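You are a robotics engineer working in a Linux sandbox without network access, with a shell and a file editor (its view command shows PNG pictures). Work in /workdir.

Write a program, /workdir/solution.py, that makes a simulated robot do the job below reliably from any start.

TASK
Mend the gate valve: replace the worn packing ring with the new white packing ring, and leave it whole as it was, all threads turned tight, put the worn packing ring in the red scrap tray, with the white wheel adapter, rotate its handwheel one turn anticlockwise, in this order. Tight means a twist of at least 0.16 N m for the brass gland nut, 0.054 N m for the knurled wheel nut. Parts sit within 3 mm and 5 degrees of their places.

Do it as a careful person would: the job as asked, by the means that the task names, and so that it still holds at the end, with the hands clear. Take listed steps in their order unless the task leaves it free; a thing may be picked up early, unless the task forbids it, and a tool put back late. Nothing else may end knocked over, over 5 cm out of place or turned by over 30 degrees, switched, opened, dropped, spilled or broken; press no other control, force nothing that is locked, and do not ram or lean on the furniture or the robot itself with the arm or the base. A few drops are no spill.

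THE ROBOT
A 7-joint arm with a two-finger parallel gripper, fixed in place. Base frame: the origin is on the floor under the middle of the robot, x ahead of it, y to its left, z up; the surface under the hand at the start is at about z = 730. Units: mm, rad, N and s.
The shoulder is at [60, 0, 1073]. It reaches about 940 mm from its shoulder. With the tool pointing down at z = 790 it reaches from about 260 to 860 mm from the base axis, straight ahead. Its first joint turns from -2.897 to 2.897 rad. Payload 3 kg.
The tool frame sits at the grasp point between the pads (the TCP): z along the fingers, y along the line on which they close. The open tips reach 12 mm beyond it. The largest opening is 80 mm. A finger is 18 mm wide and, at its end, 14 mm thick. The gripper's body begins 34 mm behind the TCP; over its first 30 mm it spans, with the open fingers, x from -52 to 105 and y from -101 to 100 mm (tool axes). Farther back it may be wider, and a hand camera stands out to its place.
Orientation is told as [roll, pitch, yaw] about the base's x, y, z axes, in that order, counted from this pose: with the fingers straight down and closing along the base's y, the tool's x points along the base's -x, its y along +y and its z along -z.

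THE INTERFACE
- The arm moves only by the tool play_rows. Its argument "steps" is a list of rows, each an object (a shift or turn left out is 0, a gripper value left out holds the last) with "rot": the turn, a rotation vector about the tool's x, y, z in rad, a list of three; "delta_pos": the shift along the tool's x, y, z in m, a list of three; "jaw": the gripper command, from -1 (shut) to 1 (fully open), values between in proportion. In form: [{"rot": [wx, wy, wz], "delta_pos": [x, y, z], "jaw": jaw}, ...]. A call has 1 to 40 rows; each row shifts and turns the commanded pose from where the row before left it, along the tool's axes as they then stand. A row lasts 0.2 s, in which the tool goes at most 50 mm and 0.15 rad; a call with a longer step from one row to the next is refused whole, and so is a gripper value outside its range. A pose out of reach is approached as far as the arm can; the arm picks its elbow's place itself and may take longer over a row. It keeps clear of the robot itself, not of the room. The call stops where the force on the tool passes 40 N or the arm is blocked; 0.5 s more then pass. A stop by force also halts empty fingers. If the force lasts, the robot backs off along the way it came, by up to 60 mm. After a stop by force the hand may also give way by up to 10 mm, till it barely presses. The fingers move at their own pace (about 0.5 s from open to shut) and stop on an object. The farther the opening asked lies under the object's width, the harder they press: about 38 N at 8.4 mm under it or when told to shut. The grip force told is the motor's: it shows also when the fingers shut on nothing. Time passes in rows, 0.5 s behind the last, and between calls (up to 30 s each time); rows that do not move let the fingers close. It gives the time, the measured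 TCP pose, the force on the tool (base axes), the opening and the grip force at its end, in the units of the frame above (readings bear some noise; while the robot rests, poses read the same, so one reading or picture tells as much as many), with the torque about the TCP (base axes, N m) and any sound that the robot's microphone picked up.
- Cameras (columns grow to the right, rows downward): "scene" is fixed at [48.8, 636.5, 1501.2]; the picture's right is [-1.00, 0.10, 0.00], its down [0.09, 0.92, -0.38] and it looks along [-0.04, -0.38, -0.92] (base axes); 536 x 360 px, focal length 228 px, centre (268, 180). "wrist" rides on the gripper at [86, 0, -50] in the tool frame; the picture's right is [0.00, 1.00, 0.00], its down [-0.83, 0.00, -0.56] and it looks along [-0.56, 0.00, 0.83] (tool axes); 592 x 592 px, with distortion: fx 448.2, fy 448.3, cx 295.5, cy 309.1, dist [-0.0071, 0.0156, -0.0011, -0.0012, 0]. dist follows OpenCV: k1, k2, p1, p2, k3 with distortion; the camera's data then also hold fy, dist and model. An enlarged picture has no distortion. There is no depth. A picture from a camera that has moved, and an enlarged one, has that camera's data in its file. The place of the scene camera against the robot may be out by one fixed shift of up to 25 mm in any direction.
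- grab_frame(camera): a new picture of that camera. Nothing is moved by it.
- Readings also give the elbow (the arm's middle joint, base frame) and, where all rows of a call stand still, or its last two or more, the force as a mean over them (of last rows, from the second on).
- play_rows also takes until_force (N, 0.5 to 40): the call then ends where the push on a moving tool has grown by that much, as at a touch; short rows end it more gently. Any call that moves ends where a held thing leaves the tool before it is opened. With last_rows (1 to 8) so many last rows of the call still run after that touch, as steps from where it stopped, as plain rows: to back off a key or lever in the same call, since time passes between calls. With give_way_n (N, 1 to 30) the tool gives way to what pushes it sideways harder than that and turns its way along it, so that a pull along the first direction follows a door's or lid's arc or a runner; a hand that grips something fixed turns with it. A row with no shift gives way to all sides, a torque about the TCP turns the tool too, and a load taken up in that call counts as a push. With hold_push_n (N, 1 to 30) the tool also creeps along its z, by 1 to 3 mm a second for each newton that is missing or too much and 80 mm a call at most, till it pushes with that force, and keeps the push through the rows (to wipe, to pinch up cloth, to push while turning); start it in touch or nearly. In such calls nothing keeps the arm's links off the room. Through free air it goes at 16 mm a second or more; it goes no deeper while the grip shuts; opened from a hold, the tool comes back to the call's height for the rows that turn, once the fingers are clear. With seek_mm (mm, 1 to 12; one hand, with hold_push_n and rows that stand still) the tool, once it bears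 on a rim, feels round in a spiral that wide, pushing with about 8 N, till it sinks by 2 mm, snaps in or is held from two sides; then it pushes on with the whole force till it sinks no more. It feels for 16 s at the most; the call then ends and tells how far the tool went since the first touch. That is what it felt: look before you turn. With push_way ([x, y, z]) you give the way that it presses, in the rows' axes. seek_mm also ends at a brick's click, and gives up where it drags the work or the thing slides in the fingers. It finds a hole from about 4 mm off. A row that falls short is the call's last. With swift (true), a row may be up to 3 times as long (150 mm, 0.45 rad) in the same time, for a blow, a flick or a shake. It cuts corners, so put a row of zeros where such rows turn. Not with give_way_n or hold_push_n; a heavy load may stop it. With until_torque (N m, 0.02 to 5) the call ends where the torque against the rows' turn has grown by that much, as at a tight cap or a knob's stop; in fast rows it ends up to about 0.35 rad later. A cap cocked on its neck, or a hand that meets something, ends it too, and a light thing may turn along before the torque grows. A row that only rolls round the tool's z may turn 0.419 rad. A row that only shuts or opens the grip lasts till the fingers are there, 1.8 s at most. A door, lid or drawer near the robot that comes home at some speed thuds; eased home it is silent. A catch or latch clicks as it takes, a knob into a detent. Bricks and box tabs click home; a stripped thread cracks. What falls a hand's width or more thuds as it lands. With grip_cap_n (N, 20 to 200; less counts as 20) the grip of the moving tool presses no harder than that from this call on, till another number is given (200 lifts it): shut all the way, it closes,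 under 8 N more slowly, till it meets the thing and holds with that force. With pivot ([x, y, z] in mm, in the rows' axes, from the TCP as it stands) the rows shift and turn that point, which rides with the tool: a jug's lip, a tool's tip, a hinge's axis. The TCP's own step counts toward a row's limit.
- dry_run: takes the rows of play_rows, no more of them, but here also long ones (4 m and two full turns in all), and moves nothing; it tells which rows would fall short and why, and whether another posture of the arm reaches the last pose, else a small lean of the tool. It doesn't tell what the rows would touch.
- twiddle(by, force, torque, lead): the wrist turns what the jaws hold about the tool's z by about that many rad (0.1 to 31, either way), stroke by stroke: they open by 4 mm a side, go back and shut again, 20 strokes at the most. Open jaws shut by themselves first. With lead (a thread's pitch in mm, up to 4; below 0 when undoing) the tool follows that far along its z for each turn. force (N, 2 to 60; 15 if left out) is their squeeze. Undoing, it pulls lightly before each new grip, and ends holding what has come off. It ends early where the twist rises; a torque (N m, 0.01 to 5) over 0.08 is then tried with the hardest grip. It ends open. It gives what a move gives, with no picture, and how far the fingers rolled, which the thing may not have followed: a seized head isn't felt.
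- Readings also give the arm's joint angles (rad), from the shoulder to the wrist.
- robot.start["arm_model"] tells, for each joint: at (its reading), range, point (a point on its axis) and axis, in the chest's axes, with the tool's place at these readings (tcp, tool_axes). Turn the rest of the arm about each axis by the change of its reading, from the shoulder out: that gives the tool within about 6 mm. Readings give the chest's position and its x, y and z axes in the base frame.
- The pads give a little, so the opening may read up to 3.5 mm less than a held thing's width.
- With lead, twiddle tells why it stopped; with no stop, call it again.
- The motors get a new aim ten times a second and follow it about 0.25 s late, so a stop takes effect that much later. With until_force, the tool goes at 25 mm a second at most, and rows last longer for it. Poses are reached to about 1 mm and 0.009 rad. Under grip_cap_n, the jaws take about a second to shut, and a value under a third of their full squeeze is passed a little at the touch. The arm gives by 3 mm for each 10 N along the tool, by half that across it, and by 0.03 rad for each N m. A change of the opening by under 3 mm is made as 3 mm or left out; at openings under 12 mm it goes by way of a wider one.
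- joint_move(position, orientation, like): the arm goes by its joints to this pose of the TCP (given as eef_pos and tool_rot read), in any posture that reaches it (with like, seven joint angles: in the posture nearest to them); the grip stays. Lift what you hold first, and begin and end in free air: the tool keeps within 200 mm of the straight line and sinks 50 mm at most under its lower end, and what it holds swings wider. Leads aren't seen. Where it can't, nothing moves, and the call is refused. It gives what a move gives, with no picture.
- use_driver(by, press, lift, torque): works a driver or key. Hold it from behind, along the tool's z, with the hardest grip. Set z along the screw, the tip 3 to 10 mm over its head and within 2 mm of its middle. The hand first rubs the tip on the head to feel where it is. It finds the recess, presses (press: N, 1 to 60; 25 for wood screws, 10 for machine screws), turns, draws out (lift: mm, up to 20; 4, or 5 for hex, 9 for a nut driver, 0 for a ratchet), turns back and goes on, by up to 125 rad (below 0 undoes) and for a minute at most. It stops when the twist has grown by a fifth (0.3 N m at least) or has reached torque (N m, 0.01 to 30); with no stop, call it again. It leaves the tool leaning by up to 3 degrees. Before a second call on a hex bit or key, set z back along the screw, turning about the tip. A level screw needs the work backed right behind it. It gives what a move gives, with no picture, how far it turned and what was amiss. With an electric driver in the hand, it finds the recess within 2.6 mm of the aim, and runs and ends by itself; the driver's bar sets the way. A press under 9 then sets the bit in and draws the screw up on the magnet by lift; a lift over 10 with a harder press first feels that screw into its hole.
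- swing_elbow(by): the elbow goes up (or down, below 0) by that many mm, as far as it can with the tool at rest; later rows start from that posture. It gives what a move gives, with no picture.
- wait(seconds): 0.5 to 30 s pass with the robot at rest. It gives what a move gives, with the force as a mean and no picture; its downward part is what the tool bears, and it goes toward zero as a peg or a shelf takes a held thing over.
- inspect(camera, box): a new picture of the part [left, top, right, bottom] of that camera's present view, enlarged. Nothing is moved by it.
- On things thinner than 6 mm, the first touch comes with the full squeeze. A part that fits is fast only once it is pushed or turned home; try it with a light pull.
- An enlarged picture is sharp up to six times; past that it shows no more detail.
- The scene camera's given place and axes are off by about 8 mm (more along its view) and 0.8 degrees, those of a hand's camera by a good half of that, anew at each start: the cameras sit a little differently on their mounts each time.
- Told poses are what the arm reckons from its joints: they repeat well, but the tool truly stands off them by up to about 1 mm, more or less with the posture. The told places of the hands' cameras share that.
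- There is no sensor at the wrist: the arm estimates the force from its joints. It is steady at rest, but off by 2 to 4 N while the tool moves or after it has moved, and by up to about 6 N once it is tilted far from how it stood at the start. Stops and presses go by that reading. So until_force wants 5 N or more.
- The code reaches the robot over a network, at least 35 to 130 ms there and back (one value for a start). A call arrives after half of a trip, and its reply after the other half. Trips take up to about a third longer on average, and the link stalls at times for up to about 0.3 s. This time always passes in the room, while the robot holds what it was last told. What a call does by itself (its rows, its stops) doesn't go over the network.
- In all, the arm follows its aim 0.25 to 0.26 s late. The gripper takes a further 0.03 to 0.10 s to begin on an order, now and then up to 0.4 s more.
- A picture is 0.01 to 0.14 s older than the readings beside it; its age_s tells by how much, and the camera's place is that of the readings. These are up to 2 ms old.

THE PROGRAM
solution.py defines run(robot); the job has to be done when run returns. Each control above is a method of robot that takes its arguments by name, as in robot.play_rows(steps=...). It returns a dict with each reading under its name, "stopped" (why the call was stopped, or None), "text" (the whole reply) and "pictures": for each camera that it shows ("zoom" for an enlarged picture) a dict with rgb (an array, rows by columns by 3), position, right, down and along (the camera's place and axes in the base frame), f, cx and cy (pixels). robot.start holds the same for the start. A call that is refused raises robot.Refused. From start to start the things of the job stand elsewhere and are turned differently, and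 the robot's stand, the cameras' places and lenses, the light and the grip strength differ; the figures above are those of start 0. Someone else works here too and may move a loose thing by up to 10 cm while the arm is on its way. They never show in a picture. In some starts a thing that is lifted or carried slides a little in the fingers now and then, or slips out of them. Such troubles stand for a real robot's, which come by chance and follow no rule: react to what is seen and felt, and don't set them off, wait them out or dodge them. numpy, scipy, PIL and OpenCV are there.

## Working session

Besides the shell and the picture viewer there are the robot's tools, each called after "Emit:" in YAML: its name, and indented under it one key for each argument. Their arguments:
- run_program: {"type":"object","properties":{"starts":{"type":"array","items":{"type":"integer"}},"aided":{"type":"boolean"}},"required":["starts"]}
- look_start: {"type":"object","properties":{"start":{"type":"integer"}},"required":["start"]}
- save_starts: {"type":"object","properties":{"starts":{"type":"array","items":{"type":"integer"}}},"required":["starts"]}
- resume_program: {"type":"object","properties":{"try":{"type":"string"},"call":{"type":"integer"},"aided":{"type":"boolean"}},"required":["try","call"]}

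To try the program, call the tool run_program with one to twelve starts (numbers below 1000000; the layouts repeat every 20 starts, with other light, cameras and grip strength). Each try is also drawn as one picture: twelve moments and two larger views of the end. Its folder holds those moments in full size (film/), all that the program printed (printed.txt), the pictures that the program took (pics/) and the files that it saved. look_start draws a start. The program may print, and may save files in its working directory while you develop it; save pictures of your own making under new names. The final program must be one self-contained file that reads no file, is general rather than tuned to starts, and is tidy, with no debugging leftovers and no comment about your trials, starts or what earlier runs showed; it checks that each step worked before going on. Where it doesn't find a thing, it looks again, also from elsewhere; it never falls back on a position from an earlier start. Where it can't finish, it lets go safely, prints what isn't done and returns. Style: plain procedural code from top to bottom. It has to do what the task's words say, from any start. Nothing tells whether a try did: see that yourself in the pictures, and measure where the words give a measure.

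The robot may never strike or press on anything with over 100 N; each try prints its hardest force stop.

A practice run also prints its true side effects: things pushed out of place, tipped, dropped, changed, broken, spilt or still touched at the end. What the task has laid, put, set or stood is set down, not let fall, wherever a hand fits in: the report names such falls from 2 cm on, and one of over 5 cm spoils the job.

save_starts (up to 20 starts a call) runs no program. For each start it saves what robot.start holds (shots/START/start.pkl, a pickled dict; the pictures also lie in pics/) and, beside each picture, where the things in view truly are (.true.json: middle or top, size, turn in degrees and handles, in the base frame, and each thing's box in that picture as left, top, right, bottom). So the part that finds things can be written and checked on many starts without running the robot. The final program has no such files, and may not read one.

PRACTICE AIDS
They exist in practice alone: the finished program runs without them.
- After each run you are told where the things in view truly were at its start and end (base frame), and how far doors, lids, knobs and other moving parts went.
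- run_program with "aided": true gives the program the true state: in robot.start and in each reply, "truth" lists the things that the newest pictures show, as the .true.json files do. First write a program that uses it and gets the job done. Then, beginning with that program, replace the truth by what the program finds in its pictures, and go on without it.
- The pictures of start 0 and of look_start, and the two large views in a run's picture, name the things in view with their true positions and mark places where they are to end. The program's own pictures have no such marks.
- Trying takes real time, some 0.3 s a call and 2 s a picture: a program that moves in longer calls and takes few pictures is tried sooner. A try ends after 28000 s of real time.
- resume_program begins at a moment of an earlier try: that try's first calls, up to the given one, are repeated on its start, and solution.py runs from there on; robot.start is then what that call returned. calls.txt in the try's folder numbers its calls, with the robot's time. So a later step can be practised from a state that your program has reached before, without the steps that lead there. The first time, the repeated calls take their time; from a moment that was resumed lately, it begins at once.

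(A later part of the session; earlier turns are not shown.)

```bash
cd /workdir && cat src/50_job.py src/90_dev.py tmp/build.py tmp/dat.py
```

```text
# ---------------------------------------------------------------- handling

def close_in(job, to, thing):
    """Lowers the open hand over a thing to the place for gripping it."""
    settle(job)
    if feel_down(job, to[2], pace=4):
        if job.at[2] > to[2] + 2:
            raise Mishap(f"the hand met something on its way to the {thing.name}")
        go(job, job.at + UP * 2.0)
    settle(job)


def fetch(job, thing):
    """Picks a thing up from the bench, looking again just before the grip."""
    opening = thing.width + 20
    for _ in range(4):
        shifts = (0, 10, -10, 20, -20) if thing is job.adapter else (0,)
        places = [thing.at + thing.axes @ [shift, 0, thing.hold] for shift in shifts]
        at, yaw = best_grip(job, thing, places, opening, obstacles(job, thing))
        offset, turn = (at - thing.at) @ thing.axes, yaw - heading(thing.axes)
        travel(job, over(job, at, TRAVEL), hand(yaw))
        open_to(job, opening)
        if sight_on_bench(job, thing, thing.at, thing.axes, (8, 8, 4), turn=0.3):
            first = thing.at
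            at, yaw = thing.at + thing.axes @ offset, heading(thing.axes) + wrap(turn, TAU)
            travel(job, over(job, at, max(thing.at[2] - job.bench + 22, 42)), hand(yaw))
            if sight_on_bench(job, thing, first, thing.axes, (3, 3, 3)):
                if thing.symmetry:
                    yaw += wrap(heading(thing.axes) - yaw, thing.symmetry)
                at += (thing.at - first) * [0.5, 0.5, 1]
                go(job, np.r_[at[:2], job.aim[2]], hand(yaw))
                close_in(job, at, thing)
                grip(job, thing)
                job.origin = thing.at, heading(thing.axes)
                rise(job, TRAVEL)
                return
        search(job, thing)
    raise Mishap(f"the {thing.name} does not stay where it is seen")


def present(job, top, yaw):
    """Holds the thing in the hand upright, with the middle of its top at a place."""
    thing = job.held
    for looked in range(4):
        if looked:
            sight_in_hand(job)
        axes = thing.axes if tilt(thing.axes) > 0.035 else spin(heading(thing.axes))
        if looked and thing not in (job.wheel, job.adapter):
            yaw = heading(thing.axes)
        elif looked:
            yaw += TAU / 6 * round(wrap(heading(thing.axes) - yaw) / (TAU / 6))
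        turn = spin(yaw) @ axes.T
        to = top + turn @ (job.at - thing.at)
        small = np.linalg.norm(to - job.at) < 1.5 and Rotation.from_matrix(turn).magnitude() < 0.04
        travel(job, to, turn @ job.aim_axes)
        settle(job)
        check_hold(job)
        if looked and small:
            return
    raise Mishap(f"the {thing.name} does not keep still in the fingers")


def set_down(job, place, yaw, opening):
    """Stands the held thing on the surface at place, by touch, and lets go."""
    thing = job.held
    present(job, place + UP * (thing.height + 32), yaw)
    standing = job.aim[2] - 32
    if feel_down(job, standing + 4, pace=5):
        raise Mishap(f"the hand met something while setting the {thing.name} down")
    feel_down(job, standing - 2.5, pace=0.7, force=6)
    open_to(job, opening)
    thing.at, thing.axes = np.r_[thing.at[:2], place[2] + thing.height], spin(heading(thing.axes))
    thing.mounted = False
    rise(job, TRAVEL)


def hand_lean(job):
    return np.arcsin(job.aim_axes[2, 0])


def park(job):
    """Sets the held thing down on a patch of bench that is seen to be bare."""
    thing = job.held
    for _ in range(TRIES):
        lean = hand_lean(job) if hand_lean(job) > 0.2 else 0.0
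        place, yaw = parking_place(job, thing, lean)
        travel(job, over(job, place, TRAVEL + 40), spin(yaw - heading(job.aim_axes)) @ job.aim_axes)
        view = look(job)
        patch = lattice(place, thing.radius + 28, 4)
        taken = patch[sample(view, ~coloured(view, "wood"), patch) > 0]
        if len(taken) < 4:
            return set_down(job, place, heading(thing.axes), thing.width + 16)
        job.elbow_room[apart(job.cells, taken.mean(0)) < 70] = 0
    raise Mishap(f"there is no room to set the {thing.name} down")


def reach_for(job, part):
    """Puts the open fingers round a part on the stem."""
    lean = part.lean if part.at[2] < job.bench + part.seat + 4 else 0.0
    hold = 8.3 if lean else part.hold
    at = np.r_[job.valve[:2], part.at[2] + hold]
    yaw = yaws_for(job, at, part)[0]
    open_to(job, part.width + 20)
    travel(job, over(job, at, max(STEM_TIP + 25, at[2] - job.bench + 15)), hand(yaw, lean))
    go(job, at + UP * 15, pace=10)
    close_in(job, at, part)


def twiddle(job, part, way):
    """Turns a nut for a while, down (way 1) or up (way -1); returns why it stopped."""
    limit = {"torque": part.torque} if way > 0 else {}
    reading = job.robot.twiddle(by=21.0 * way, force=part.pinch, lead=part.lead * way, **limit)
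    return note(job, reading, own_motion=True) or ""


def lift_off(job, part):
    """Takes a part that has been sighted on the stem, unscrewing it if need be."""
    reach_for(job, part)
    if part.lead:
        depth = part.at[2] - job.at[2]
        for _ in range(3):
            stop = twiddle(job, part, -1)
            if stop:
                break
        if "come off" not in stop:
            raise Mishap(f"the {part.name} has not come off: {stop}")
        part.at = np.r_[job.valve[:2], job.at[2] + depth + 1]
        part.axes = spin(heading(job.axes))
    grip(job, part)
    free = STEM_TIP + 6 + part.height + job.at[2] - part.at[2]
    go(job, over(job, job.aim, max(free, job.aim[2] - job.bench + 10)), pace=4)
    part.mounted = False
    sight_in_hand(job)


def thread_on(job, yaw, force):
    """Lowers the held part along the stem as far as it is to go."""
    part = job.held
    clear = max(STEM_TIP, job.nut.seat if part is job.adapter else 0) + 4 + part.height
    for nudge in ((0, 0, 0), (0, 0, 0), (0.6, 0, 0.02), (-0.6, 0, -0.02), (0, 0.6, 0.04), (0, -0.6, -0.04)):
        present(job, over(job, job.valve[:2] + nudge[:2], clear), yaw + nudge[2])
        above = job.aim[2]
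        goal = max(above - clear + part.seat + part.rest, job.bench + STEM_TIP + PALM + 3.5)
        push = 7 if part is job.wheel else 1.5 if part.lead else 0
        if not feel_down(job, goal + 3, pace=2):
            feel_down(job, goal - push, pace=0.8, force=force)
        if job.at[2] < goal + 1.8:
            return
        go(job, np.r_[job.aim[:2], above], pace=4)
    raise Mishap(f"the {part.name} does not go onto the stem")


def tighten(job, part):
    for _ in range(4):
        reach_for(job, part)
        stop = twiddle(job, part, 1)
        open_to(job, part.width + 20)
        rise(job, TRAVEL)
        if not sight_on_stem(job, part):
            raise Mishap(f"the {part.name} is no longer seen on the stem")
        if "torque asked for" in stop:
            return
    raise Mishap(f"the {part.name} does not get tight")


def height_error(job, part):
    return part.at[2] - job.bench - part.seat


# ---------------------------------------------------------------- the steps of the job

def get_bearings(job):
    open_to(job, 80)
    find_valve(job)
    calibrate(job)
    find_plate(job)
    survey(job)


def take_off(job, part):
    if not (part.mounted and sight_on_stem(job, part)):
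        return search(job, part)
    seen = heading(part.axes)
    lift_off(job, part)
    if part is job.wheel:
        job.square = seen + TAU / 6 * round(wrap(heading(part.axes) - seen) / (TAU / 6))
    park(job)


def put_on(job, part):
    on_stem = part.mounted and sight_on_stem(job, part)
    if not on_stem or height_error(job, part) > part.rest + 1.5:
        if on_stem:
            lift_off(job, part)
        else:
            if part.mounted:
                search(job, part)
            fetch(job, part)
        yaw = bearing(job, job.valve) - heading(job.aim_axes) + heading(part.axes)
        if part is job.wheel:
            hand_yaws = job.square + np.array([0, np.pi]) - heading(part.axes) + heading(job.aim_axes)
            fitting = [WRIST_RANGE[0] < wrist_turn(job, job.valve, y) < WRIST_RANGE[1] for y in hand_yaws]
            yaw = job.square + np.pi * fitting.index(True)
        thread_on(job, yaw, 20 if part is job.wheel else 7)
        open_to(job, part.width + 16)
        part.mounted = True
        rise(job, TRAVEL)
        if not sight_on_stem(job, part) or height_error(job, part) > part.rest + 1.5:
            raise Mishap(f"the {part.name} does not sit in its place")
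    if part.lead:
        tighten(job, part)
        if height_error(job, part) > 1.2:
            lift_off(job, part)
            raise Mishap(f"the {part.name} jammed before it was home")


def sight_tray(job):
    tray = job.tray
    travel(job, over(job, tray.at, TRAVEL + 60), hand(bearing(job, tray.at)))
    return sight_on_bench(job, tray, tray.at, tray.axes, (12, 12, 4), turn=0.2)


def scrap(job, ring):
    tray = job.tray
    if not sight_tray(job):
        search(job, tray)
    fetch(job, ring)
    if not sight_tray(job):
        raise Mishap("the scrap tray is no longer where it was")
    floor = over(job, tray.at, 4)
    places = [floor + tray.axes @ [x, y, ring.height + ring.hold] for x, y in product((0, 14, -14), (0, 8, -8))]
    at, yaw = best_grip(job, ring, places, ring.width + 10, obstacles(job, tray))
    set_down(job, np.r_[at[:2], floor[2]], yaw - heading(job.aim_axes) + heading(ring.axes), ring.width + 10)
    if not (sight_on_bench(job, ring, ring.at, ring.axes, (8, 8, 3)) and sight_tray(job)
            and (abs((ring.at - tray.at) @ tray.axes)[:2] < (46, 36)).all()):
        raise Mishap("the worn packing ring is not seen in the scrap tray")


def swing(job, angle):
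    """Turns the hand about the stem; returns how far it really went."""
    centre, at, axes = np.r_[job.valve[:2], 0], job.aim, job.aim_axes
    count = int(abs(angle) / 0.12) + 1
    before = heading(job.axes)
    stop = follow(job, [(centre + spin(a) @ (at - centre), spin(a) @ axes)
                        for a in angle * np.arange(1, count + 1) / count])
    if stop:
        raise Mishap(f"the arm was stopped: {stop}")
    return angle + wrap(heading(job.axes) - before - angle)


def take_again(job, angle):
    """Lets go of the seated adapter and takes it again with the hand turned by angle."""
    adapter, z = job.held, job.aim[2]
    open_to(job, adapter.width + 20)
    rise(job, adapter.seat + FINGER_TIP + 10)
    swing(job, angle)
    close_in(job, np.r_[job.aim[:2], z], adapter)
    grip(job, adapter)


def turn_wheel(job, adapter):
    if not sight_on_stem(job, job.wheel):
        raise Mishap("the handwheel is not seen")
    start = heading(job.wheel.axes)
    fetch(job, adapter)
    home, home_yaw = job.origin
    hand_yaw = bearing(job, job.valve) - 0.8
    yaw = hand_yaw - heading(job.aim_axes) + heading(adapter.axes)
    thread_on(job, yaw + wrap(start - yaw, TAU / 6), 8)
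    swing(job, np.pi + 0.19)
    take_again(job, -np.pi)
    swing(job, np.pi + 0.02)
    take_again(job, -np.pi)
    swing(job, -0.19)
    go(job, job.aim + UP * 32, pace=4)
    set_down(job, over(job, home, 0), home_yaw, adapter.width + 20)
    sight_on_stem(job, job.wheel)
    print("wheel turn error", np.degrees(wrap(heading(job.wheel.axes) - start, TAU / 6)))


def recover(job):
    """Brings the hand up, empty; what it held is set down on the bench."""
    for _ in range(3):
        try:
            if job.held is None:
                open_to(job, min(80, job.reading["width"] + 12))
            rise(job, TRAVEL + 20)
            if job.held:
                park(job)
            return True
        except (Mishap, job.robot.Refused) as mishap:
            print(f"While recovering: {mishap}.")
    return job.held is None


def begin(robot):
    job = SimpleNamespace(robot=robot, held=None, valve=None, bench=BENCH, white=np.array([0.07, 0.08]),
                          **describe_things())
    note(job, robot.start, own_motion=True)
    job.shoulder = np.add(robot.start["chest position"], robot.start["arm_model"]["point"][0])
    job.lens = robot.start["pictures"]["wrist"]
    told_axes = picture_axes(job.lens)
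    job.lens_axes = job.axes.T @ told_axes
    job.mount = np.r_[(job.lens["position"] - job.at) @ told_axes, 0, 0, 0]
    return job


def plan(job):
    steps = [("find the valve and the things", get_bearings)]
    steps += [(f"take the {part.name} off", take_off, part)
              for part in (job.nut, job.wheel, job.gland, job.collar, job.worn)]
    steps += [(f"put the {part.name} on", put_on, part)
              for part in (job.new, job.collar, job.gland, job.wheel, job.nut)]
    steps += [("put the worn packing ring in the scrap tray", scrap, job.worn),
              ("turn the handwheel", turn_wheel, job.adapter)]
    return steps


def carry_out(job, name, step, *things):
    for _ in range(TRIES):
        try:
            step(job, *things)
            return True
        except (Mishap, job.robot.Refused) as mishap:
            print(f"Trouble with '{name}': {mishap}.")
            if not recover(job):
                break
    return False


def run(robot):
    job = begin(robot)
    steps = plan(job)
    while steps and carry_out(job, *steps[0]):
        steps.pop(0)
    if steps:
        print("Not done: " + "; ".join(step[0] for step in steps) + ".")
    else:
        print("The job is done.")


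# ================================================================ development wrapper
import pickle as _pk, time as _tm, traceback as _tb, base64 as _b64, zlib as _zl
np.set_printoptions(precision=2, suppress=True, linewidth=200)
_T = {}; _L = []; _M = []; _C = [0]
def _log(*a):
    _L.append(f"[{_C[0]}] " + " ".join(str(x) for x in a))
class _Proxy:
    def __init__(s, r): s.r = r; s.Refused = r.Refused; s.start = r.start
    def __getattr__(s, n):
        f = getattr(s.r, n)
        def call(**k):
            _C[0] += 1; t = _tm.time(); r = f(**k); _T[n] = _T.get(n, 0) + _tm.time() - t
            if n in ('play_rows', 'twiddle', 'wait', 'swing_elbow') and (r.get('stopped') or r.get('heard') or n in ('twiddle', 'swing_elbow') or 'grip_cap_n' in k):
                _log('   ', n, {a: b for a, b in k.items() if a != 'steps'}, 't', r['time'], r['eef_pos'], r['tool_rot'], 'F', r['contact_force'], 'Tz', r['ft_torque'][2], 'w', r['width'], r.get('heard') or '', r.get('fingers rolled') or '', r.get('strokes') or '', np.round(r['joint angles'], 1) if n != 'play_rows' else '', 'stop:', r['stopped'])
            return r
        return call
_match, _look, _run, _carry = match, look, run, carry_out
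_names = {}
def look(job, points=None):
    v = _look(job, points); v['call'] = _C[0]; v['tcp'] = job.at.copy(); v['held'] = job.held.name if job.held else None
    return v
def match(view, outline, origin, span, axes=np.eye(3), grain=0.13):
    t = _tm.time(); r = _match(view, outline, origin, span, axes, grain); n = _names.get(id(outline), '?')
    e = np.degrees(Rotation.from_matrix(r[1]).as_euler('xyz'))
    _log('match', n, 'HELD' if view.get('held') else '', 'score %.2f' % r[2], r[0], 'd', r[0] - origin, 'rpy', e.round(1), 'span', np.array(span)[[0, 2, 3]], '%.1fs' % (_tm.time() - t))
    _M.append((n, {k: v for k, v in view.items() if k not in ('rgb', 'shown')}, np.array(origin), np.array(span), axes, r))
    return r
def _wrap(name):
    f = globals()[name]
    def g(job, *a, **k):
        _log(name, *[getattr(x, 'name', x if isinstance(x, (float, int, np.ndarray)) and np.size(x) < 4 else '') for x in a])
        r = f(job, *a, **k)
        if name == 'solve_mount': _L.pop(); _log('mount', job.mount[:3], job.mount[3:] * 100, job.nut.at, 'err %.2f' % r)
        if name == 'map_bench': _pk.dump((job.cells, job.elbow_room, job.strangers, obstacles(job, None)), open('map.pkl', 'wb'))
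        return r
    globals()[name] = g
for _n in ('fetch', 'park', 'search', 'thread_on', 'tighten', 'lift_off', 'set_down', 'solve_mount', 'map_bench', 'recover', 'survey'):
    _wrap(_n)
def print(*a):
    import builtins; _log('PRINT', *a); builtins.print(*a)
def carry_out(job, name, step, *things):
    _log('STEP', name, 't', job.reading['time'], np.round(job.reading['joint angles'], 1))
    state = {k: v for k, v in vars(job).items() if k not in ('robot', 'reading')}
    state['lens'] = dict(job.lens, rgb=np.zeros_like(job.lens['rgb']))
    open('state_%02d.z' % _C[1], 'wb').write(_zl.compress(_pk.dumps((_C[0], _C[1], state)))); _C[1] += 1
    if _STOP is not None and _C[1] > _STOP: raise SystemError('dev stop')
    return _carry(job, name, step, *things)
def run(robot):
    _L.clear(); _M.clear(); _C[:] = [0, 0]; robot = _Proxy(robot); t = _tm.time()
    try:
        if _STATE:
            _C[0], _C[1], state = _pk.loads(_zl.decompress(_b64.b64decode(_STATE)))
            fresh = describe_things()
            for k, v in fresh.items():
                vars(state[k]).update({a: b for a, b in vars(v).items() if a not in ('at', 'axes', 'mounted')})
            job = SimpleNamespace(robot=robot, **state); job.reading = dict(robot.start); _C[0] += 1
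            aim = job.aim, job.aim_axes; note(job, robot.r.wait(seconds=0.5)); job.aim, job.aim_axes = aim
        else:
            job = begin(robot)
        for k, v in vars(job).items():
            if isinstance(v, SimpleNamespace):
                v.outline = v.outline.copy(); _names[id(v.outline)] = k
        if _EXTRA: return globals()[_EXTRA](job)
        steps = plan(job)[_C[1]:]
        while steps and carry_out(job, *steps[0]): steps.pop(0)
        print('DONE' if not steps else 'NOT DONE ' + steps[0][0], 'sim', job.reading['time'], 'calls', _C[0], 'real %.0f' % (_tm.time() - t))
    except SystemError: pass
    except Exception: print(_tb.format_exc()[-900:])
    finally:
        _log({k: round(v) for k, v in _T.items()}); open('log.txt', 'w').write('\n'.join(_L) + '\n'); _pk.dump(_M, open('matches.pkl', 'wb'))
import sys,glob,base64,zlib,pickle,argparse
p=argparse.ArgumentParser(); p.add_argument('--final',action='store_true'); p.add_argument('--stop',type=int); p.add_argument('--state'); p.add_argument('--extra'); a=p.parse_args()
s=''.join(open(f).read() for f in sorted(glob.glob('/workdir/src/[1-8]*.py')))
if not a.final:
    st=''
    if a.state:
        run,k=a.state.split(':'); f=glob.glob(f'/workdir/runs/{run}*/state_{int(k):02d}.z')[0]; b=open(f,'rb').read(); st=base64.b64encode(b).decode(); print(f,'resume at call',pickle.loads(zlib.decompress(b))[0])
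    s+=open('/workdir/src/90_dev.py').read()+f'\n_STOP={a.stop}\n_STATE={st!r}\n_EXTRA={"extra" if a.extra else None!r}\n'
    if a.extra: s+=open(a.extra).read()
open('/workdir/solution.py','w').write(s); compile(s,'solution.py','exec'); print(len(s.splitlines()),'lines')
import sys,glob,pickle,json,time
exec(''.join(open(f).read() for f in sorted(glob.glob('/workdir/src/[1-8]*.py'))))
np.set_printoptions(precision=2,suppress=True,linewidth=200)
TH=describe_things()
def matches(run):
    d=glob.glob(f'/workdir/runs/{run}*')[0]; M=pickle.load(open(d+'/matches.pkl','rb'))
    for m in M: m[1]['dir']=d
    return M
_J={}
def pic(v):
    if 'rgb' not in v:
        if v['dir'] not in _J: _J[v['dir']]=[(f,json.load(open(f))) for f in sorted(glob.glob(v['dir']+'/pics/*.json')) if 'true' not in f]
        f=min(_J[v['dir']],key=lambda e:abs(e[1]['f']-v['f'])+abs(e[1]['cx']-v['centre'][0])+abs(e[1]['cy']-v['centre'][1])+300*abs(np.array(e[1]['along'])-v['told_axes'][:,2]).sum()+np.linalg.norm(e[1]['position']-v['at'])*.2+.002*abs(int(e[0].split('/')[-1].split('_')[0])-1.05*v['call']))[0]
        v['rgb']=cv2.imread(f[:-4]+'png')[...,::-1].copy()
    v.setdefault('shown',np.ones(v['rgb'].shape[:2],np.uint8))
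    return v
def overlay(view,outline,o,R,size=450,pad=1.15):
    p,n,seen=draw(view,outline,o[None],R[None]); p=p[:,0].T[seen[0]]; c=(p.max(0)+p.min(0))/2; h=(p.max(0)-p.min(0)).max()/2*pad; k=size/2/h
    im=cv2.warpAffine(view['rgb'][...,::-1],np.array([[k,0,size/2-k*c[0]],[0,k,size/2-k*c[1]]]),(size,size),flags=cv2.INTER_CUBIC)
    for u in (p-c)*k+size/2: cv2.circle(im,tuple(np.round(u*16).astype(int)),12,(0,255,0),-1,cv2.LINE_AA,4)
    cv2.putText(im,str(view.get('call','')),(3,16),0,.55,(255,255,0),1)
    return im
def tiles(T,cols,out='/workdir/tmp/a.png'):
    T=T+[np.zeros_like(T[0])]*(-len(T)%cols); cv2.imwrite(out,np.vstack([np.hstack(T[i:i+cols]) for i in range(0,len(T),cols)]))
def fit(make,g0,obs,grain=.13,reaches=(.25,.2,.17),fixed=()):
    """obs: (view, origin, axes, sigma6) -- pose priors in mm / rad"""
    g=np.array(g0,float); P=[match(v,make(g),o,[2,2,2,*(np.array(sg[3:])>0)*.08],R,grain)[:2] for v,o,R,sg in obs]
    for reach in reaches:
        E=[edge_points(o[0],make(g),*p,max(1.5,reach*o[0]['f']/np.linalg.norm(o[0]['at']-p[0]))) for o,p in zip(obs,P)]
        def poses(x): return [placed(*p,x[6*i:6*i+6]*np.r_[1,1,1,(np.array(o[3][3:])>0)*.1]) for i,(p,o) in enumerate(zip(P,obs))]
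        w=np.ones(len(g))*.3; w[list(fixed)]=1000
        def res(x): 
            m=make(g+x[:len(g)]); ps=poses(x[len(g):]); return np.concatenate([misses(o[0],m[e[1]],*p,e[0]) for o,p,e in zip(obs,ps,E)]+[(p[0]-o[1])/o[3][:3]*2 for o,p in zip(obs,ps)]+[x[:len(g)]*w,x[len(g):]*.05])
        x=least_squares(res,np.zeros(len(g)+6*len(obs)),loss='soft_l1',f_scale=.8).x; P=poses(x[len(g):]); g=g+x[:len(g)]
    print('shape',np.round(g,3).tolist())
    for o in obs:
        r=match(o[0],make(g),o[1],[2,2,3,*(np.array(o[3][3:])>0)*.08],o[2],grain); print('   ',o[0]['call'],r[0]-o[1],'%.2f'%r[2])
    return g
def stem(v,at):
    g=circle(4.2,0,24)[:,:3]; hide(v,np.vstack([at+g,np.r_[at[:2],871]+.7*g])); return v
```

```bash
cd /workdir && ls runs && d=$(ls -d runs/018*) && ls $d | head -40 && cut -c1-260 $d/log.txt | tail -150
```

```text
002_start1
003_start3
004_start3
005_start3
006_start3
007_start3
008_start3
009_start3
010_start3
011_start3
012_start3
013_start3
014_start3
015_start3
016_start0
016_start12
016_start3
016_start5
017_start0
017_start16
017_start2
017_start3
018_start3
calls.txt
film
film.png
log.txt
map.pkl
matches.pkl
pics
printed.txt
solution.py
state_00.z
state_01.z
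state_02.z
state_03.z
state_04.z
state_05.z
state_06.z
state_07.z
state_08.z
[17] match nut  score 0.68 [444.38 -19.28 873.63] d [-0.48  0.27  0.65] rpy [0. 0. 0.] span [5.  3.5 0. ] 0.3s
[17] mount [  1.58 -36.92 -86.95] [-0.58  0.01 -0.49] [444.89 -19.49 873.48] err 0.16
[19] match nut  score 0.73 [445.4  -19.3  873.53] d [0.51 0.18 0.05] rpy [0. 0. 0.] span [5.  3.5 0. ] 0.3s
[19] mount [  1.47 -37.08 -87.53] [-0.83  0.05 -0.36] [444.97 -19.48 873.88] err 0.19
[21] match nut  score 0.78 [444.76 -19.13 874.33] d [-0.21  0.35  0.45] rpy [0. 0. 0.] span [5.  3.5 0. ] 0.3s
[21] mount [  1.61 -37.12 -87.5 ] [-0.85 -0.02 -0.4 ] [444.93 -19.48 873.88] err 0.18
[23] match nut  score 0.79 [444.87 -19.95 873.87] d [-0.07 -0.48 -0.01] rpy [0. 0. 0.] span [5.  3.5 0. ] 0.3s
[23] mount [  1.27 -36.8  -87.65] [-0.64  0.22 -0.65] [444.91 -19.51 874.01] err 0.21
[25] match nut  score 0.77 [445.06 -19.56 874.46] d [ 0.15 -0.05  0.45] rpy [0. 0. 0.] span [5.  3.5 0. ] 0.3s
[25] mount [  1.25 -36.93 -87.65] [-0.72  0.23 -0.66] [444.93 -19.53 874.04] err 0.21
[27] match plate  score 0.62 [444.93 -19.53 743.04] d [0. 0. 0.] rpy [  0.    0.  -89.5] span [0. 0. 0.] 0.3s
[27] survey
[30] match adapter  score 0.79 [ 585.78 -197.13  787.57] d [ 3.72 -2.49 -3.47] rpy [ 0.   0.  83.7] span [14. 12.  0.] 0.5s
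[31] match tray  score 0.91 [620.68  49.76 751.35] d [ 8.67  1.23 -5.69] rpy [  0.    0.  130.3] span [14. 12.  0.] 0.3s
[32] match new  score 0.19 [476.09 215.5  750.  ] d [ 3.47  0.17 -3.04] rpy [0. 0. 0.] span [14. 12.  0.] 0.8s
[37] match new  score 0.84 [462.19 250.08 757.55] d [-1.36 -0.15  4.51] rpy [0. 0. 0.] span [14. 12.  0.] 0.9s
[37] map_bench 
[37] STEP take the wheel nut off t 43.4
[39] match nut  score 0.76 [444.73 -19.56 874.37] d [-0.19 -0.04 -1.18] rpy [0. 0. 0.] span [1.5 4.5 0. ] 0.3s
[39] lift_off wheel nut
[52]     twiddle {'by': -21.0, 'force': 20, 'lead': -1.0} t 119.9 [444.8, -19.4, 880.7] [0.0, 0.007, -3.025] F [-0.5, 0.2, 1.0] Tz 0.06 w 27.7 stop: None  -15.882
[53]     twiddle {'by': -21.0, 'force': 20, 'lead': -1.0} t 149.7 [444.4, -19.5, 886.1] [-0.005, 0.007, -3.027] F [1.0, -0.2, -1.3] Tz 0.08 w 16.8 stop: it has come off its thread and is still held  -6.283
[54]     play_rows {'grip_cap_n': 200} t 150.5 [444.4, -19.5, 886.0] [-0.005, 0.007, -3.027] F [1.0, -0.2, -1.4] Tz 0.08 w 16.5 stop: None  
[56] match nut HELD score 0.95 [444.65 -19.13 892.34] d [ 0.02  0.2  -2.03] rpy [  -0.1    0.8 -173.4] span [3.   3.   0.12] 0.3s
[56] park
[59] set_down [584.93 180.47 731.04] 0.8360321529499785 32.7
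[64] match nut HELD score 0.87 [584.98 180.38 777.13] d [-0.02  0.07 -0.01] rpy [-0.   0.5 47.9] span [3.   3.   0.12] 0.3s
[67]     play_rows {'until_force': 6} t 167.9 [585.0, 180.6, 749.3] [-0.004, 0.007, 0.838] F [0.6, -0.1, 0.6] Tz 0.11 w 16.5 stop: stopped in row 10: the force on the tool changed by as much as was asked; the commanded pose now lies on the row's line, as far a
[71] STEP take the handwheel off t 173.5
[73] match wheel  score 0.72 [444.59 -19.48 860.7 ] d [-0.34  0.04  0.65] rpy [ 0.   0.  90.3] span [1.5 3.  0. ] 0.3s
[73] lift_off handwheel
[86]     play_rows {'grip_cap_n': 200} t 189.3 [444.8, -19.7, 865.4] [0.001, -0.002, -0.522] F [-0.3, -0.3, 0.2] Tz 0.04 w 48.7 stop: None pop 
[88] match wheel HELD score 0.79 [443.62 -19.52 886.5 ] d [-0.58  0.17 -0.3 ] rpy [ 0.2 -0.2 90.4] span [3.   3.   0.12] 0.4s
[88] park
[91] set_down [ 404.93 -314.53  731.04] 0.8550946395778295 65
[97] match wheel HELD score 0.81 [ 404.26 -314.21  772.35] d [-0.02  0.18  0.15] rpy [ 0.1 -0.3 48.9] span [3.   3.   0.12] 0.3s
[104]     play_rows {'until_force': 6} t 210.2 [405.7, -315.8, 745.7] [0.005, -0.002, -1.243] F [0.4, 0.8, 1.7] Tz 0.08 w 48.7 stop: stopped in row 10: the force on the tool changed by as much as was asked; the commanded pose now lies on the row's line, as far
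[108] STEP take the gland nut off t 215.7
[110] match gland  score 0.73 [443.54 -19.36 839.69] d [-1.39  0.17 -0.35] rpy [0.  0.  0.1] span [1.5 5.  0. ] 0.4s
[110] lift_off gland nut
[123]     twiddle {'by': -21.0, 'force': 30, 'lead': -1.5} t 293.8 [444.9, -19.3, 846.0] [0.014, -0.005, -3.14] F [-0.8, 0.2, 0.5] Tz 0.1 w 37.8 stop: None  -15.708
[124]     twiddle {'by': -21.0, 'force': 30, 'lead': -1.5} t 378.4 [445.5, -18.9, 849.6] [0.002, 0.009, 1.194] F [0.3, -0.4, 0.2] Tz 0.18 w 37.5 stop: None  -10.489
[125]     twiddle {'by': -21.0, 'force': 30, 'lead': -1.5} t 386.2 [445.1, -19.1, 854.4] [0.009, -0.009, 3.12] F [0.0, -0.8, -0.3] Tz 0.05 w 23.5 stop: it has come off its thread and is still held  -1.92
[126]     play_rows {'grip_cap_n': 200} t 387.0 [445.1, -19.1, 854.3] [0.009, -0.009, 3.12] F [-0.1, -0.8, 0.1] Tz 0.03 w 23.5 stop: None  
[128] match gland HELD score 0.42 [446.2  -18.05 903.  ] d [0.77 0.58 0.01] rpy [  0.5   3.  177.9] span [3.   3.   0.12] 0.4s
[129] match gland HELD score 0.91 [447.22 -18.22 897.83] d [ 1.79  0.41 -5.17] rpy [  0.3  -1.3 178.2] span [8.  8.  0.6] 1.0s
[129] park
[131] set_down [354.93 265.47 731.04] 0.7251278669192888 39.4
[137] match gland HELD score 0.89 [354.76 265.48 789.55] d [ 0.05  0.08 -0.07] rpy [ 0.5 -1.2 42.7] span [3.   3.   0.12] 0.4s
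[144]     play_rows {'until_force': 6} t 409.8 [356.5, 266.1, 764.4] [0.01, -0.009, 0.731] F [0.5, 0.3, 1.6] Tz -0.02 w 23.2 stop: stopped in row 7: the force on the tool changed by as much as was asked; the commanded pose now lies on the row's line, as far al
[148] STEP take the gland ring off t 415.2
[150] match collar  score 0.54 [443.62 -19.72 835.8 ] d [-1.31 -0.19  1.75] rpy [0. 0. 0.] span [1.5 3.  0. ] 0.4s
[150] lift_off gland ring
[158]     play_rows {'grip_cap_n': 20} t 426.8 [445.0, -19.5, 842.2] [-0.002, -0.002, -0.053] F [0.6, -0.9, 1.1] Tz 0.06 w 14.6 stop: None  
[160] match collar HELD score 0.79 [443.42 -19.24 883.89] d [ 0.11  0.18 -1.01] rpy [-0.2  0.2 -0. ] span [3.   3.   0.12] 0.4s
[160] park
[163] set_down [584.93 255.47 731.04] 0.5060000000000001 30.6
[165] match collar HELD score 0.84 [584.86 255.82 769.86] d [-0.06  0.16 -0.02] rpy [ 0.  -0.1 29. ] span [3.   3.   0.12] 0.3s
[172]     play_rows {'until_force': 6} t 445.9 [586.0, 256.2, 746.5] [0.0, -0.004, 0.454] F [-0.1, -0.7, 1.0] Tz 0.17 w 14.6 stop: stopped in row 10: the force on the tool changed by as much as was asked; the commanded pose now lies on the row's line, as far a
[176] STEP take the worn packing ring off t 451.5
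[178] match worn  score 0.53 [444.08 -20.31 828.3 ] d [-0.85 -0.78  1.26] rpy [0. 0. 0.] span [1.5 3.  0. ] 0.3s
[178] lift_off worn packing ring
[191]     play_rows {'grip_cap_n': 20} t 468.2 [444.5, -19.4, 836.3] [-0.003, 0.6, -0.051] F [-0.9, -0.1, 1.1] Tz 0.05 w 14.6 stop: None  
[193] match worn HELD score 0.73 [445.54 -20.15 884.35] d [ 0.87  0.88 -0.06] rpy [-0.1 -0.5  0. ] span [3.   3.   0.12] 0.4s
[193] park
[196] set_down [ 554.93 -299.53  731.04] -0.9908318935854962 30.3
[202] match worn HELD score 0.76 [ 555.23 -298.77  771.13] d [-0.02  0.01 -0.02] rpy [  0.2  -0.5 -56.7] span [3.   3.   0.12] 0.4s
[209]     play_rows {'until_force': 6} t 490.5 [555.1, -299.4, 748.6] [0.002, 0.602, -1.038] F [0.3, -0.6, 0.5] Tz 0.21 w 14.3 stop: stopped in row 9: the force on the tool changed by as much as was asked; the commanded pose now lies on the row's line, as far 
[213] STEP put the new packing ring on t 496.1
[213] fetch new packing ring
[216] match new  score 0.87 [463.62 249.75 755.11] d [ 1.43 -0.33 -2.44] rpy [0. 0. 0.] span [8. 4. 0.] 0.5s
[218] match new  score 0.92 [463.94 250.19 754.12] d [ 0.31  0.45 -1.  ] rpy [0. 0. 0.] span [3. 3. 0.] 0.4s
[227]     play_rows {'grip_cap_n': 20} t 512.8 [463.8, 249.8, 760.2] [-0.002, -0.001, 0.557] F [-0.5, 0.4, 0.7] Tz -0.02 w 14.0 stop: None  
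[229] thread_on -0.6090954693702048 7
[236] match new HELD score 0.75 [444.49 -19.56 883.53] d [-0.15 -0.26 -0.19] rpy [  0.3   0.4 -34.8] span [3.   3.   0.12] 0.5s
[248] match new  score 0.60 [444.04 -20.13 828.18] d [-0.89 -0.61  1.14] rpy [  0.    0.  -34.9] span [1.5 3.  0. ] 0.5s
[248] STEP put the gland ring on t 538.0
[248] fetch gland ring
[251] match collar  score 0.94 [584.58 255.62 741.74] d [-0.27 -0.1   3.7 ] rpy [ 0.  0. 29.] span [8. 4. 0.] 0.6s
[253] match collar  score 0.90 [585.1  255.77 739.8 ] d [ 0.51  0.14 -1.94] rpy [ 0.  0. 29.] span [3. 3. 0.] 0.4s
[260]     play_rows {'grip_cap_n': 20} t 553.0 [585.7, 256.0, 744.7] [-0.002, -0.002, 0.449] F [0.2, -0.4, 0.2] Tz 0.07 w 14.6 stop: None  
[262] thread_on 0.0028480617407391495 7
[267] match collar HELD score 0.77 [443.   -19.45 883.63] d [-1.95  0.05  1.28] rpy [0.2 0.2 0.4] span [3.   3.   0.12] 0.4s
[271] match collar HELD score 0.78 [445.11 -19.45 882.22] d [ 0.01 -0.   -0.  ] rpy [0.2 0.1 0.4] span [3.   3.   0.12] 0.5s
[279] match collar  score 0.53 [443.39 -19.9  835.79] d [-1.54 -0.37  1.74] rpy [0.  0.  0.4] span [1.5 3.  0. ] 0.4s
[279] PRINT Trouble with 'put the gland ring on': the gland ring does not sit in its place.
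[279] recover
[283] match collar  score 0.53 [443.22 -19.62 835.58] d [-1.71 -0.1   1.54] rpy [0.  0.  0.4] span [1.5 3.  0. ] 0.4s
[283] lift_off gland ring
[296]     play_rows {'grip_cap_n': 20} t 593.4 [444.8, -19.3, 841.6] [-0.003, 0.002, -0.049] F [-0.2, -1.1, 0.8] Tz -0.08 w 14.6 stop: None  
[298] match collar HELD score 0.81 [443.74 -18.88 883.11] d [ 0.22  0.34 -0.68] rpy [-0.2  0.1  0.4] span [3.   3.   0.12] 0.4s
[298] thread_on 0.006993594757731323 7
[304] match collar HELD score 0.80 [444.51 -18.27 882.23] d [-0.01  0.    0.02] rpy [-0.2  0.1  0.4] span [3.   3.   0.12] 0.4s
[311]     play_rows {'until_force': 7} t 612.4 [445.7, -19.4, 841.0] [0.002, -0.002, -0.049] F [0.5, -0.8, 0.8] Tz 0.04 w 13.7 stop: stopped in row 4: the force on the tool changed by as much as was asked; the commanded pose now lies on the row's line, as far 
[317] match collar  score 0.55 [443.58 -19.63 835.85] d [-1.35 -0.1   1.81] rpy [0.  0.  0.4] span [1.5 3.  0. ] 0.3s
[317] PRINT Trouble with 'put the gland ring on': the gland ring does not sit in its place.
[317] recover
[321] match collar  score 0.55 [443.81 -19.32 835.42] d [-1.12  0.2   1.38] rpy [0.  0.  0.4] span [1.5 3.  0. ] 0.3s
[321] STEP put the gland nut on t 622.2
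[321] fetch gland nut
[323] match gland  score 0.91 [355.58 264.9  758.82] d [ 0.23 -0.18  1.78] rpy [ 0.  0. 42.] span [8. 4. 0.] 0.8s
[325] match gland  score 0.86 [355.23 264.34 757.66] d [-0.89 -1.04  0.62] rpy [ 0.   0.  42.2] span [3. 3. 0.] 0.4s
[335]     play_rows {'grip_cap_n': 200} t 637.0 [355.8, 264.9, 759.6] [0.001, 0.005, 0.74] F [0.3, 0.8, 0.7] Tz 0.11 w 23.5 stop: None  
[337] thread_on -0.05069153834300977 7
[345] match gland HELD score 0.91 [444.13 -19.77 900.88] d [-0.32  0.06 -0.27] rpy [-0.4  0.  -2.8] span [3.   3.   0.12] 0.4s
[352]     play_rows {'until_force': 7} t 660.1 [444.4, -19.6, 845.9] [0.0, 0.005, -0.047] F [-0.9, 2.2, -0.5] Tz 0.09 w 23.5 stop: stopped in row 4: the force on the tool changed by as much as was asked; the commanded pose now lies on the row's line, as far al
[358] match gland  score 0.73 [443.26 -19.97 844.09] d [-1.67 -0.44  4.05] rpy [ 0.   0.  -2.9] span [1.5 5.  0. ] 0.5s
[358] PRINT Trouble with 'put the gland nut on': the gland nut does not sit in its place.
[358] recover
[362] match gland  score 0.72 [443.24 -19.29 844.09] d [-1.69  0.24  4.05] rpy [ 0.   0.  -2.9] span [1.5 5.  0. ] 0.4s
[362] lift_off gland nut
[375]     twiddle {'by': -21.0, 'force': 30, 'lead': -1.5} t 699.6 [444.9, -19.4, 851.4] [-0.002, 0.0, -2.656] F [0.3, 0.5, 0.4] Tz -0.05 w 23.5 stop: it has come off its thread and is still held  -4.032
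[376]     play_rows {'grip_cap_n': 200} t 700.4 [444.9, -19.4, 851.4] [-0.002, 0.002, -2.656] F [0.3, 0.4, 0.3] Tz -0.06 w 23.5 stop: None  
[378] match gland HELD score 0.88 [445.52 -19.28 901.14] d [ 0.49  0.54 -2.44] rpy [  -0.    -0.3 -152.1] span [3.   3.   0.12] 0.4s
[378] thread_on -0.04975517384252637 7
[384] match gland HELD score 0.91 [444.16 -19.27 900.5 ] d [ 0.12  0.13 -0.05] rpy [-0.  -0.3 -3.6] span [3.   3.   0.12] 0.4s
[390]     play_rows {'until_force': 8} t 724.2 [445.2, -19.5, 858.2] [-0.002, 0.0, -0.045] F [-3.2, -0.7, 6.0] Tz 0.07 w 23.5 stop: stopped in row 26: the force on the tool changed by as much as was asked; the commanded pose now lies on the row's line, as far 
[392]     play_rows {'until_force': 7} t 726.9 [445.2, -19.4, 858.2] [-0.002, 0.0, -0.045] F [0.9, 0.1, 1.2] Tz 0.04 w 23.5 stop: stopped in row 4: the force on the tool changed by as much as was asked; the commanded pose now lies on the row's line, as far alo
[400] match gland HELD score 0.90 [444.5  -19.89 900.88] d [ 0.04 -0.01 -0.02] rpy [-0.2 -0.2 -3.1] span [3.   3.   0.12] 0.4s
[404]     play_rows {'until_force': 8} t 744.4 [445.0, -19.5, 858.1] [-0.002, 0.0, -0.037] F [1.3, -0.3, 1.9] Tz 0.05 w 23.5 stop: stopped in row 27: the force on the tool changed by as much as was asked; the commanded pose now lies on the row's line, as far a
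[406]     play_rows {'until_force': 7} t 747.1 [444.9, -19.5, 858.1] [-0.002, 0.0, -0.037] F [1.2, 0.3, 1.4] Tz 0.05 w 23.5 stop: stopped in row 3: the force on the tool changed by as much as was asked; the commanded pose now lies on the row's line, as far alo
[414] match gland HELD score 0.92 [445.12 -19.6  900.97] d [ 0.02 -0.   -0.  ] rpy [-0.  -0.1 -1.5] span [3.   3.   0.12] 0.4s
[420]     play_rows {'until_force': 8} t 765.1 [445.8, -19.9, 867.1] [-0.002, 0.0, -0.014] F [-0.7, 0.6, 1.1] Tz 0.03 w 23.5 stop: stopped in row 22: the force on the tool changed by as much as was asked; the commanded pose now lies on the row's line, as far a
[422]     play_rows {'until_force': 7} t 767.7 [445.9, -19.9, 867.2] [-0.002, 0.0, -0.012] F [-0.6, 1.3, 0.8] Tz 0.05 w 23.5 stop: stopped in row 3: the force on the tool changed by as much as was asked; the commanded pose now lies on the row's line, as far al
[427] match gland HELD score 0.90 [444.37 -19.6  899.6 ] d [ 0.05 -0.02 -1.58] rpy [-0.2  2.6 -3.3] span [3.   3.   0.12] 0.4s
[433] match gland HELD score 0.92 [444.6  -19.5  900.71] d [-0.01  0.01  0.02] rpy [-0.  -0.  -3.5] span [3.   3.   0.12] 0.4s
[439]     play_rows {'until_force': 7} t 790.0 [443.8, -19.6, 847.2] [-0.002, -0.047, -0.049] F [-1.0, -1.5, -0.3] Tz 0.0 w 23.5 stop: stopped in row 6: the force on the tool changed by as much as was asked; the commanded pose now lies on the row's line, as fa
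[445] match gland  score 0.72 [443.42 -19.44 843.49] d [-1.51  0.08  3.45] rpy [ 0.   0.  -3.3] span [1.5 5.  0. ] 0.4s
[445] tighten gland nut
[458]     twiddle {'by': 21.0, 'force': 30, 'lead': 1.5, 'torque': 0.25} t 871.4 [443.6, -19.5, 844.3] [0.004, 0.016, -2.517] F [1.2, 0.8, 0.2] Tz 0.07 w 37.5 stop: None  18.151
[463] match gland  score 0.80 [445.48 -20.34 839.09] d [ 0.55 -0.82 -0.95] rpy [  0.    0.  -24.4] span [1.5 5.  0. ] 0.3s
[465] PRINT Trouble with 'put the gland nut on': the arm does not reach its aim.
[465] recover
[470] match gland  score 0.82 [445.51 -20.64 839.2 ] d [ 0.58 -1.12 -0.84] rpy [  0.    0.  -24.3] span [1.5 5.  0. ] 0.3s
[470] tighten gland nut
[473] PRINT Trouble with 'put the gland nut on': the arm does not reach its aim.
[473] recover
[478] match gland  score 0.82 [445.34 -20.65 839.61] d [ 0.41 -1.12 -0.44] rpy [  0.    0.  -24.4] span [1.5 5.  0. ] 0.4s
[478] tighten gland nut
[481] PRINT Trouble with 'put the gland nut on': the arm does not reach its aim.
[481] recover
[486] match gland  score 0.80 [445.69 -20.46 839.39] d [ 0.76 -0.94 -0.65] rpy [  0.    0.  -24.4] span [1.5 5.  0. ] 0.4s
[486] tighten gland nut
[489] PRINT Trouble with 'put the gland nut on': the arm does not reach its aim.
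[489] recover
[494] match gland  score 0.80 [445.57 -20.49 839.47] d [ 0.64 -0.97 -0.57] rpy [  0.    0.  -24.4] span [1.5 5.  0. ] 0.3s
[494] tighten gland nut
[497] PRINT Trouble with 'put the gland nut on': the arm does not reach its aim.
[497] recover
[500] PRINT NOT DONE put the gland nut on sim 921.0 calls 500 real 1241
```

```bash
cd /workdir && grep -il "torque asked" runs/*/printed.txt; grep -ih "torque asked\|crack\|snap" runs/*/printed.txt | cut -c1-420 | head -20; ls tmp; cat tmp/lay.py | head -30; python3 tmp/lay.py
```

```text
runs/010_start3/printed.txt
runs/011_start3/printed.txt
tw t 490.6 p [445.4, -19.0, 839.6] rot [0.0, 0.0, 1.182] F [0.2, -0.1, 0.5] T [-0.03, -0.06, 0.13] w 37.5 g 0.1 stop the twist at the wrist rose to the torque asked for
      {'mean force': [-3.06, 0.71, 13.86], 'joint angles': [-1.478, -0.393, 1.573, 2.717, 0.789, 0.578, -2.138], "joints allow a turn about the tool's z of": [4.538, -1.92], 'heard': 'snap', 'stops so far': '2, the hardest at 40 N'}
tw t 607.3 p [445.6, -19.8, 874.2] rot [0.002, 0.002, 0.073] F [1.3, 0.0, 1.4] T [0.01, 0.18, 0.06] w 27.7 g 0.0 stop the twist at the wrist rose to the torque asked for
S.png
W.png
a.png
b.png
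build.py
cal1.py
cal2.py
col.py
dat.py
g1.py
g2.py
g3.py
geo.py
lay.pkl
lay.py
lib0.py
mont.py
obs.pkl
sheet.py
t1.py
t2.py
t3.py
vis0.py
import json,pickle,numpy as np
L={}
for s in range(20):
    T={}
    for c in('scene','wrist'):
        for t in json.load(open(f'shots/{s}/pics/000_{c}.true.json'))['things']:
            if 'centre' in t: T[t['name']]=t
    st=pickle.load(open(f'shots/{s}/start.pkl','rb')); L[s]=(T,st['eef_pos'],st['pictures']['scene']['position'])
    w=T.get('red practice handwheel'); V=np.array(w['centre'][:2]); a=np.radians(w['yaw']); u=np.array([np.cos(a),np.sin(a)]); v=np.array([-u[1],u[0]])
    rel=lambda n:(np.round([(np.array(T[n]['centre'][:2])-V)@u,(np.array(T[n]['centre'][:2])-V)@v,T[n]['yaw']-w['yaw'],np.hypot(T[n]['centre'][0]-60,T[n]['centre'][1])]).astype(int).tolist() if n in T else None)
    print(s,V,w['yaw'],'r',int(np.hypot(V[0]-60,V[1])),'az',int(np.degrees(np.arctan2(V[1],V[0]-60))),'ad',rel('white wheel adapter'),'tray',rel('red scrap tray'),'new',rel('white packing ring'),'leaf',rel('leaflet'),'eef',np.round(st['eef_pos']).astype(int).tolist(),'cam',np.round(L[s][2]).astype(int).tolist())
pickle.dump(L,open('tmp/lay.pkl','wb'))
print({n for T,_,_ in L.values() for n in T})
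0 [364. 407.] -45.0 r 508 az 53 ad [130, 174, 168, 679] tray [-182, 125, 49, 678] new None leaf None eef [351, 387, 1101] cam [49, 636, 1501]
1 [445.  80.] -90.0 r 393 az 11 ad [69, 100, 198, 485] tray [-130, 131, 235, 557] new [-270, 20, 0, 535] leaf None eef [366, 147, 1101] cam [241, -476, 1359]
2 [364. 548.] -45.0 r 626 az 60 ad [187, 142, 72, 745] tray None new [-270, 20, 0, 764] leaf None eef [340, 358, 1107] cam [402, 496, 1339]
3 [445. -20.] -90.0 r 385 az -2 ad [177, 138, -7, 559] tray [-68, 172, 220, 559] new [-270, 20, 0, 476] leaf [33, 371, 0, 758] eef [446, -133, 1068] cam [243, 628, 1358]
4 [399. 513.] -45.0 r 614 az 56 ad [134, 148, 72, 751] tray None new [-270, 20, 0, 736] leaf None eef [-11, 499, 1052] cam [388, 639, 1343]
5 [329. 442.] -45.0 r 517 az 58 ad [220, 141, -53, 651] tray [-136, 162, 145, 713] new None leaf None eef [394, 395, 1076] cam [226, 634, 1343]
6 [293. 548.] -45.0 r 595 az 66 ad [87, 144, 166, 709] tray [-52, 145, -33, 749] new None leaf None eef [136, 476, 1034] cam [386, 648, 1341]
7 [364. 477.] -45.0 r 565 az 57 ad [236, 66, 175, 629] tray None new None leaf None eef [402, 84, 1096] cam [213, -469, 1359]
8 [364. 407.] -45.0 r 508 az 53 ad [49, 192, 62, 695] tray None new [-270, 20, 0, 625] leaf None eef [472, 75, 1073] cam [238, 638, 1346]
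9 [364. 336.] -45.0 r 453 az 47 ad [311, 33, 51, 564] tray [-166, 134, 48, 616] new [-270, 20, 0, 556] leaf None eef [268, 448, 1046] cam [405, -473, 1352]
10 [329. 371.] -45.0 r 458 az 54 ad [-62, 128, 145, 596] tray None new [-270, 20, 0, 583] leaf None eef [376, 307, 1054] cam [70, 640, 1347]
11 [258. 442.] -45.0 r 484 az 65 ad [295, 136, 197, 602] tray None new [-270, 20, 0, 647] leaf None eef [-131, 482, 1094] cam [386, 634, 1346]
12 [293. 548.] -45.0 r 595 az 66 ad [151, 105, 146, 662] tray None new [-270, 20, 0, 755] leaf None eef [57, 414, 1032] cam [219, 638, 1341]
13 [435. 407.] -45.0 r 553 az 47 ad [186, 101, -97, 674] tray None new [-270, 20, 0, 643] leaf None eef [127, 481, 1086] cam [225, 633, 1343]
14 [364. 407.] -45.0 r 508 az 53 ad [282, 70, 190, 610] tray [-140, 109, -82, 648] new [-270, 20, 0, 625] leaf [-76, 344, 5, 860] eef [362, 405, 1049] cam [71, 648, 1345]
15 [329. 513.] -45.0 r 579 az 62 ad [337, 131, 205, 703] tray None new [-270, 20, 0, 724] leaf None eef [394, 273, 1097] cam [218, 632, 1343]
16 [258. 513.] -45.0 r 549 az 68 ad [-1, 102, -30, 645] tray None new None leaf None eef [122, 392, 1087] cam [378, 651, 1506]
17 [329. 371.] -45.0 r 458 az 54 ad [398, 200, -118, 730] tray [-67, 134, -102, 603] new [-270, 20, 0, 583] leaf None eef [103, 408, 1031] cam [227, 488, 1341]
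18 [223. 477.] -45.0 r 504 az 71 ad [96, 136, 133, 602] tray [-69, 124, 64, 645] new None leaf [7, 337, -5, 818] eef [144, 524, 1070] cam [387, 649, 1341]
19 [364. 407.] -45.0 r 508 az 53 ad [97, 114, 180, 617] tray [-61, 144, -17, 661] new [-270, 20, 0, 625] leaf None eef [457, 275, 1042] cam [73, 648, 1348]
{'white wheel adapter', 'red practice handwheel', 'brass gland nut', 'brass valve stem', 'red scrap tray', 'white packing ring', 'knurled wheel nut', 'leaflet'}
```

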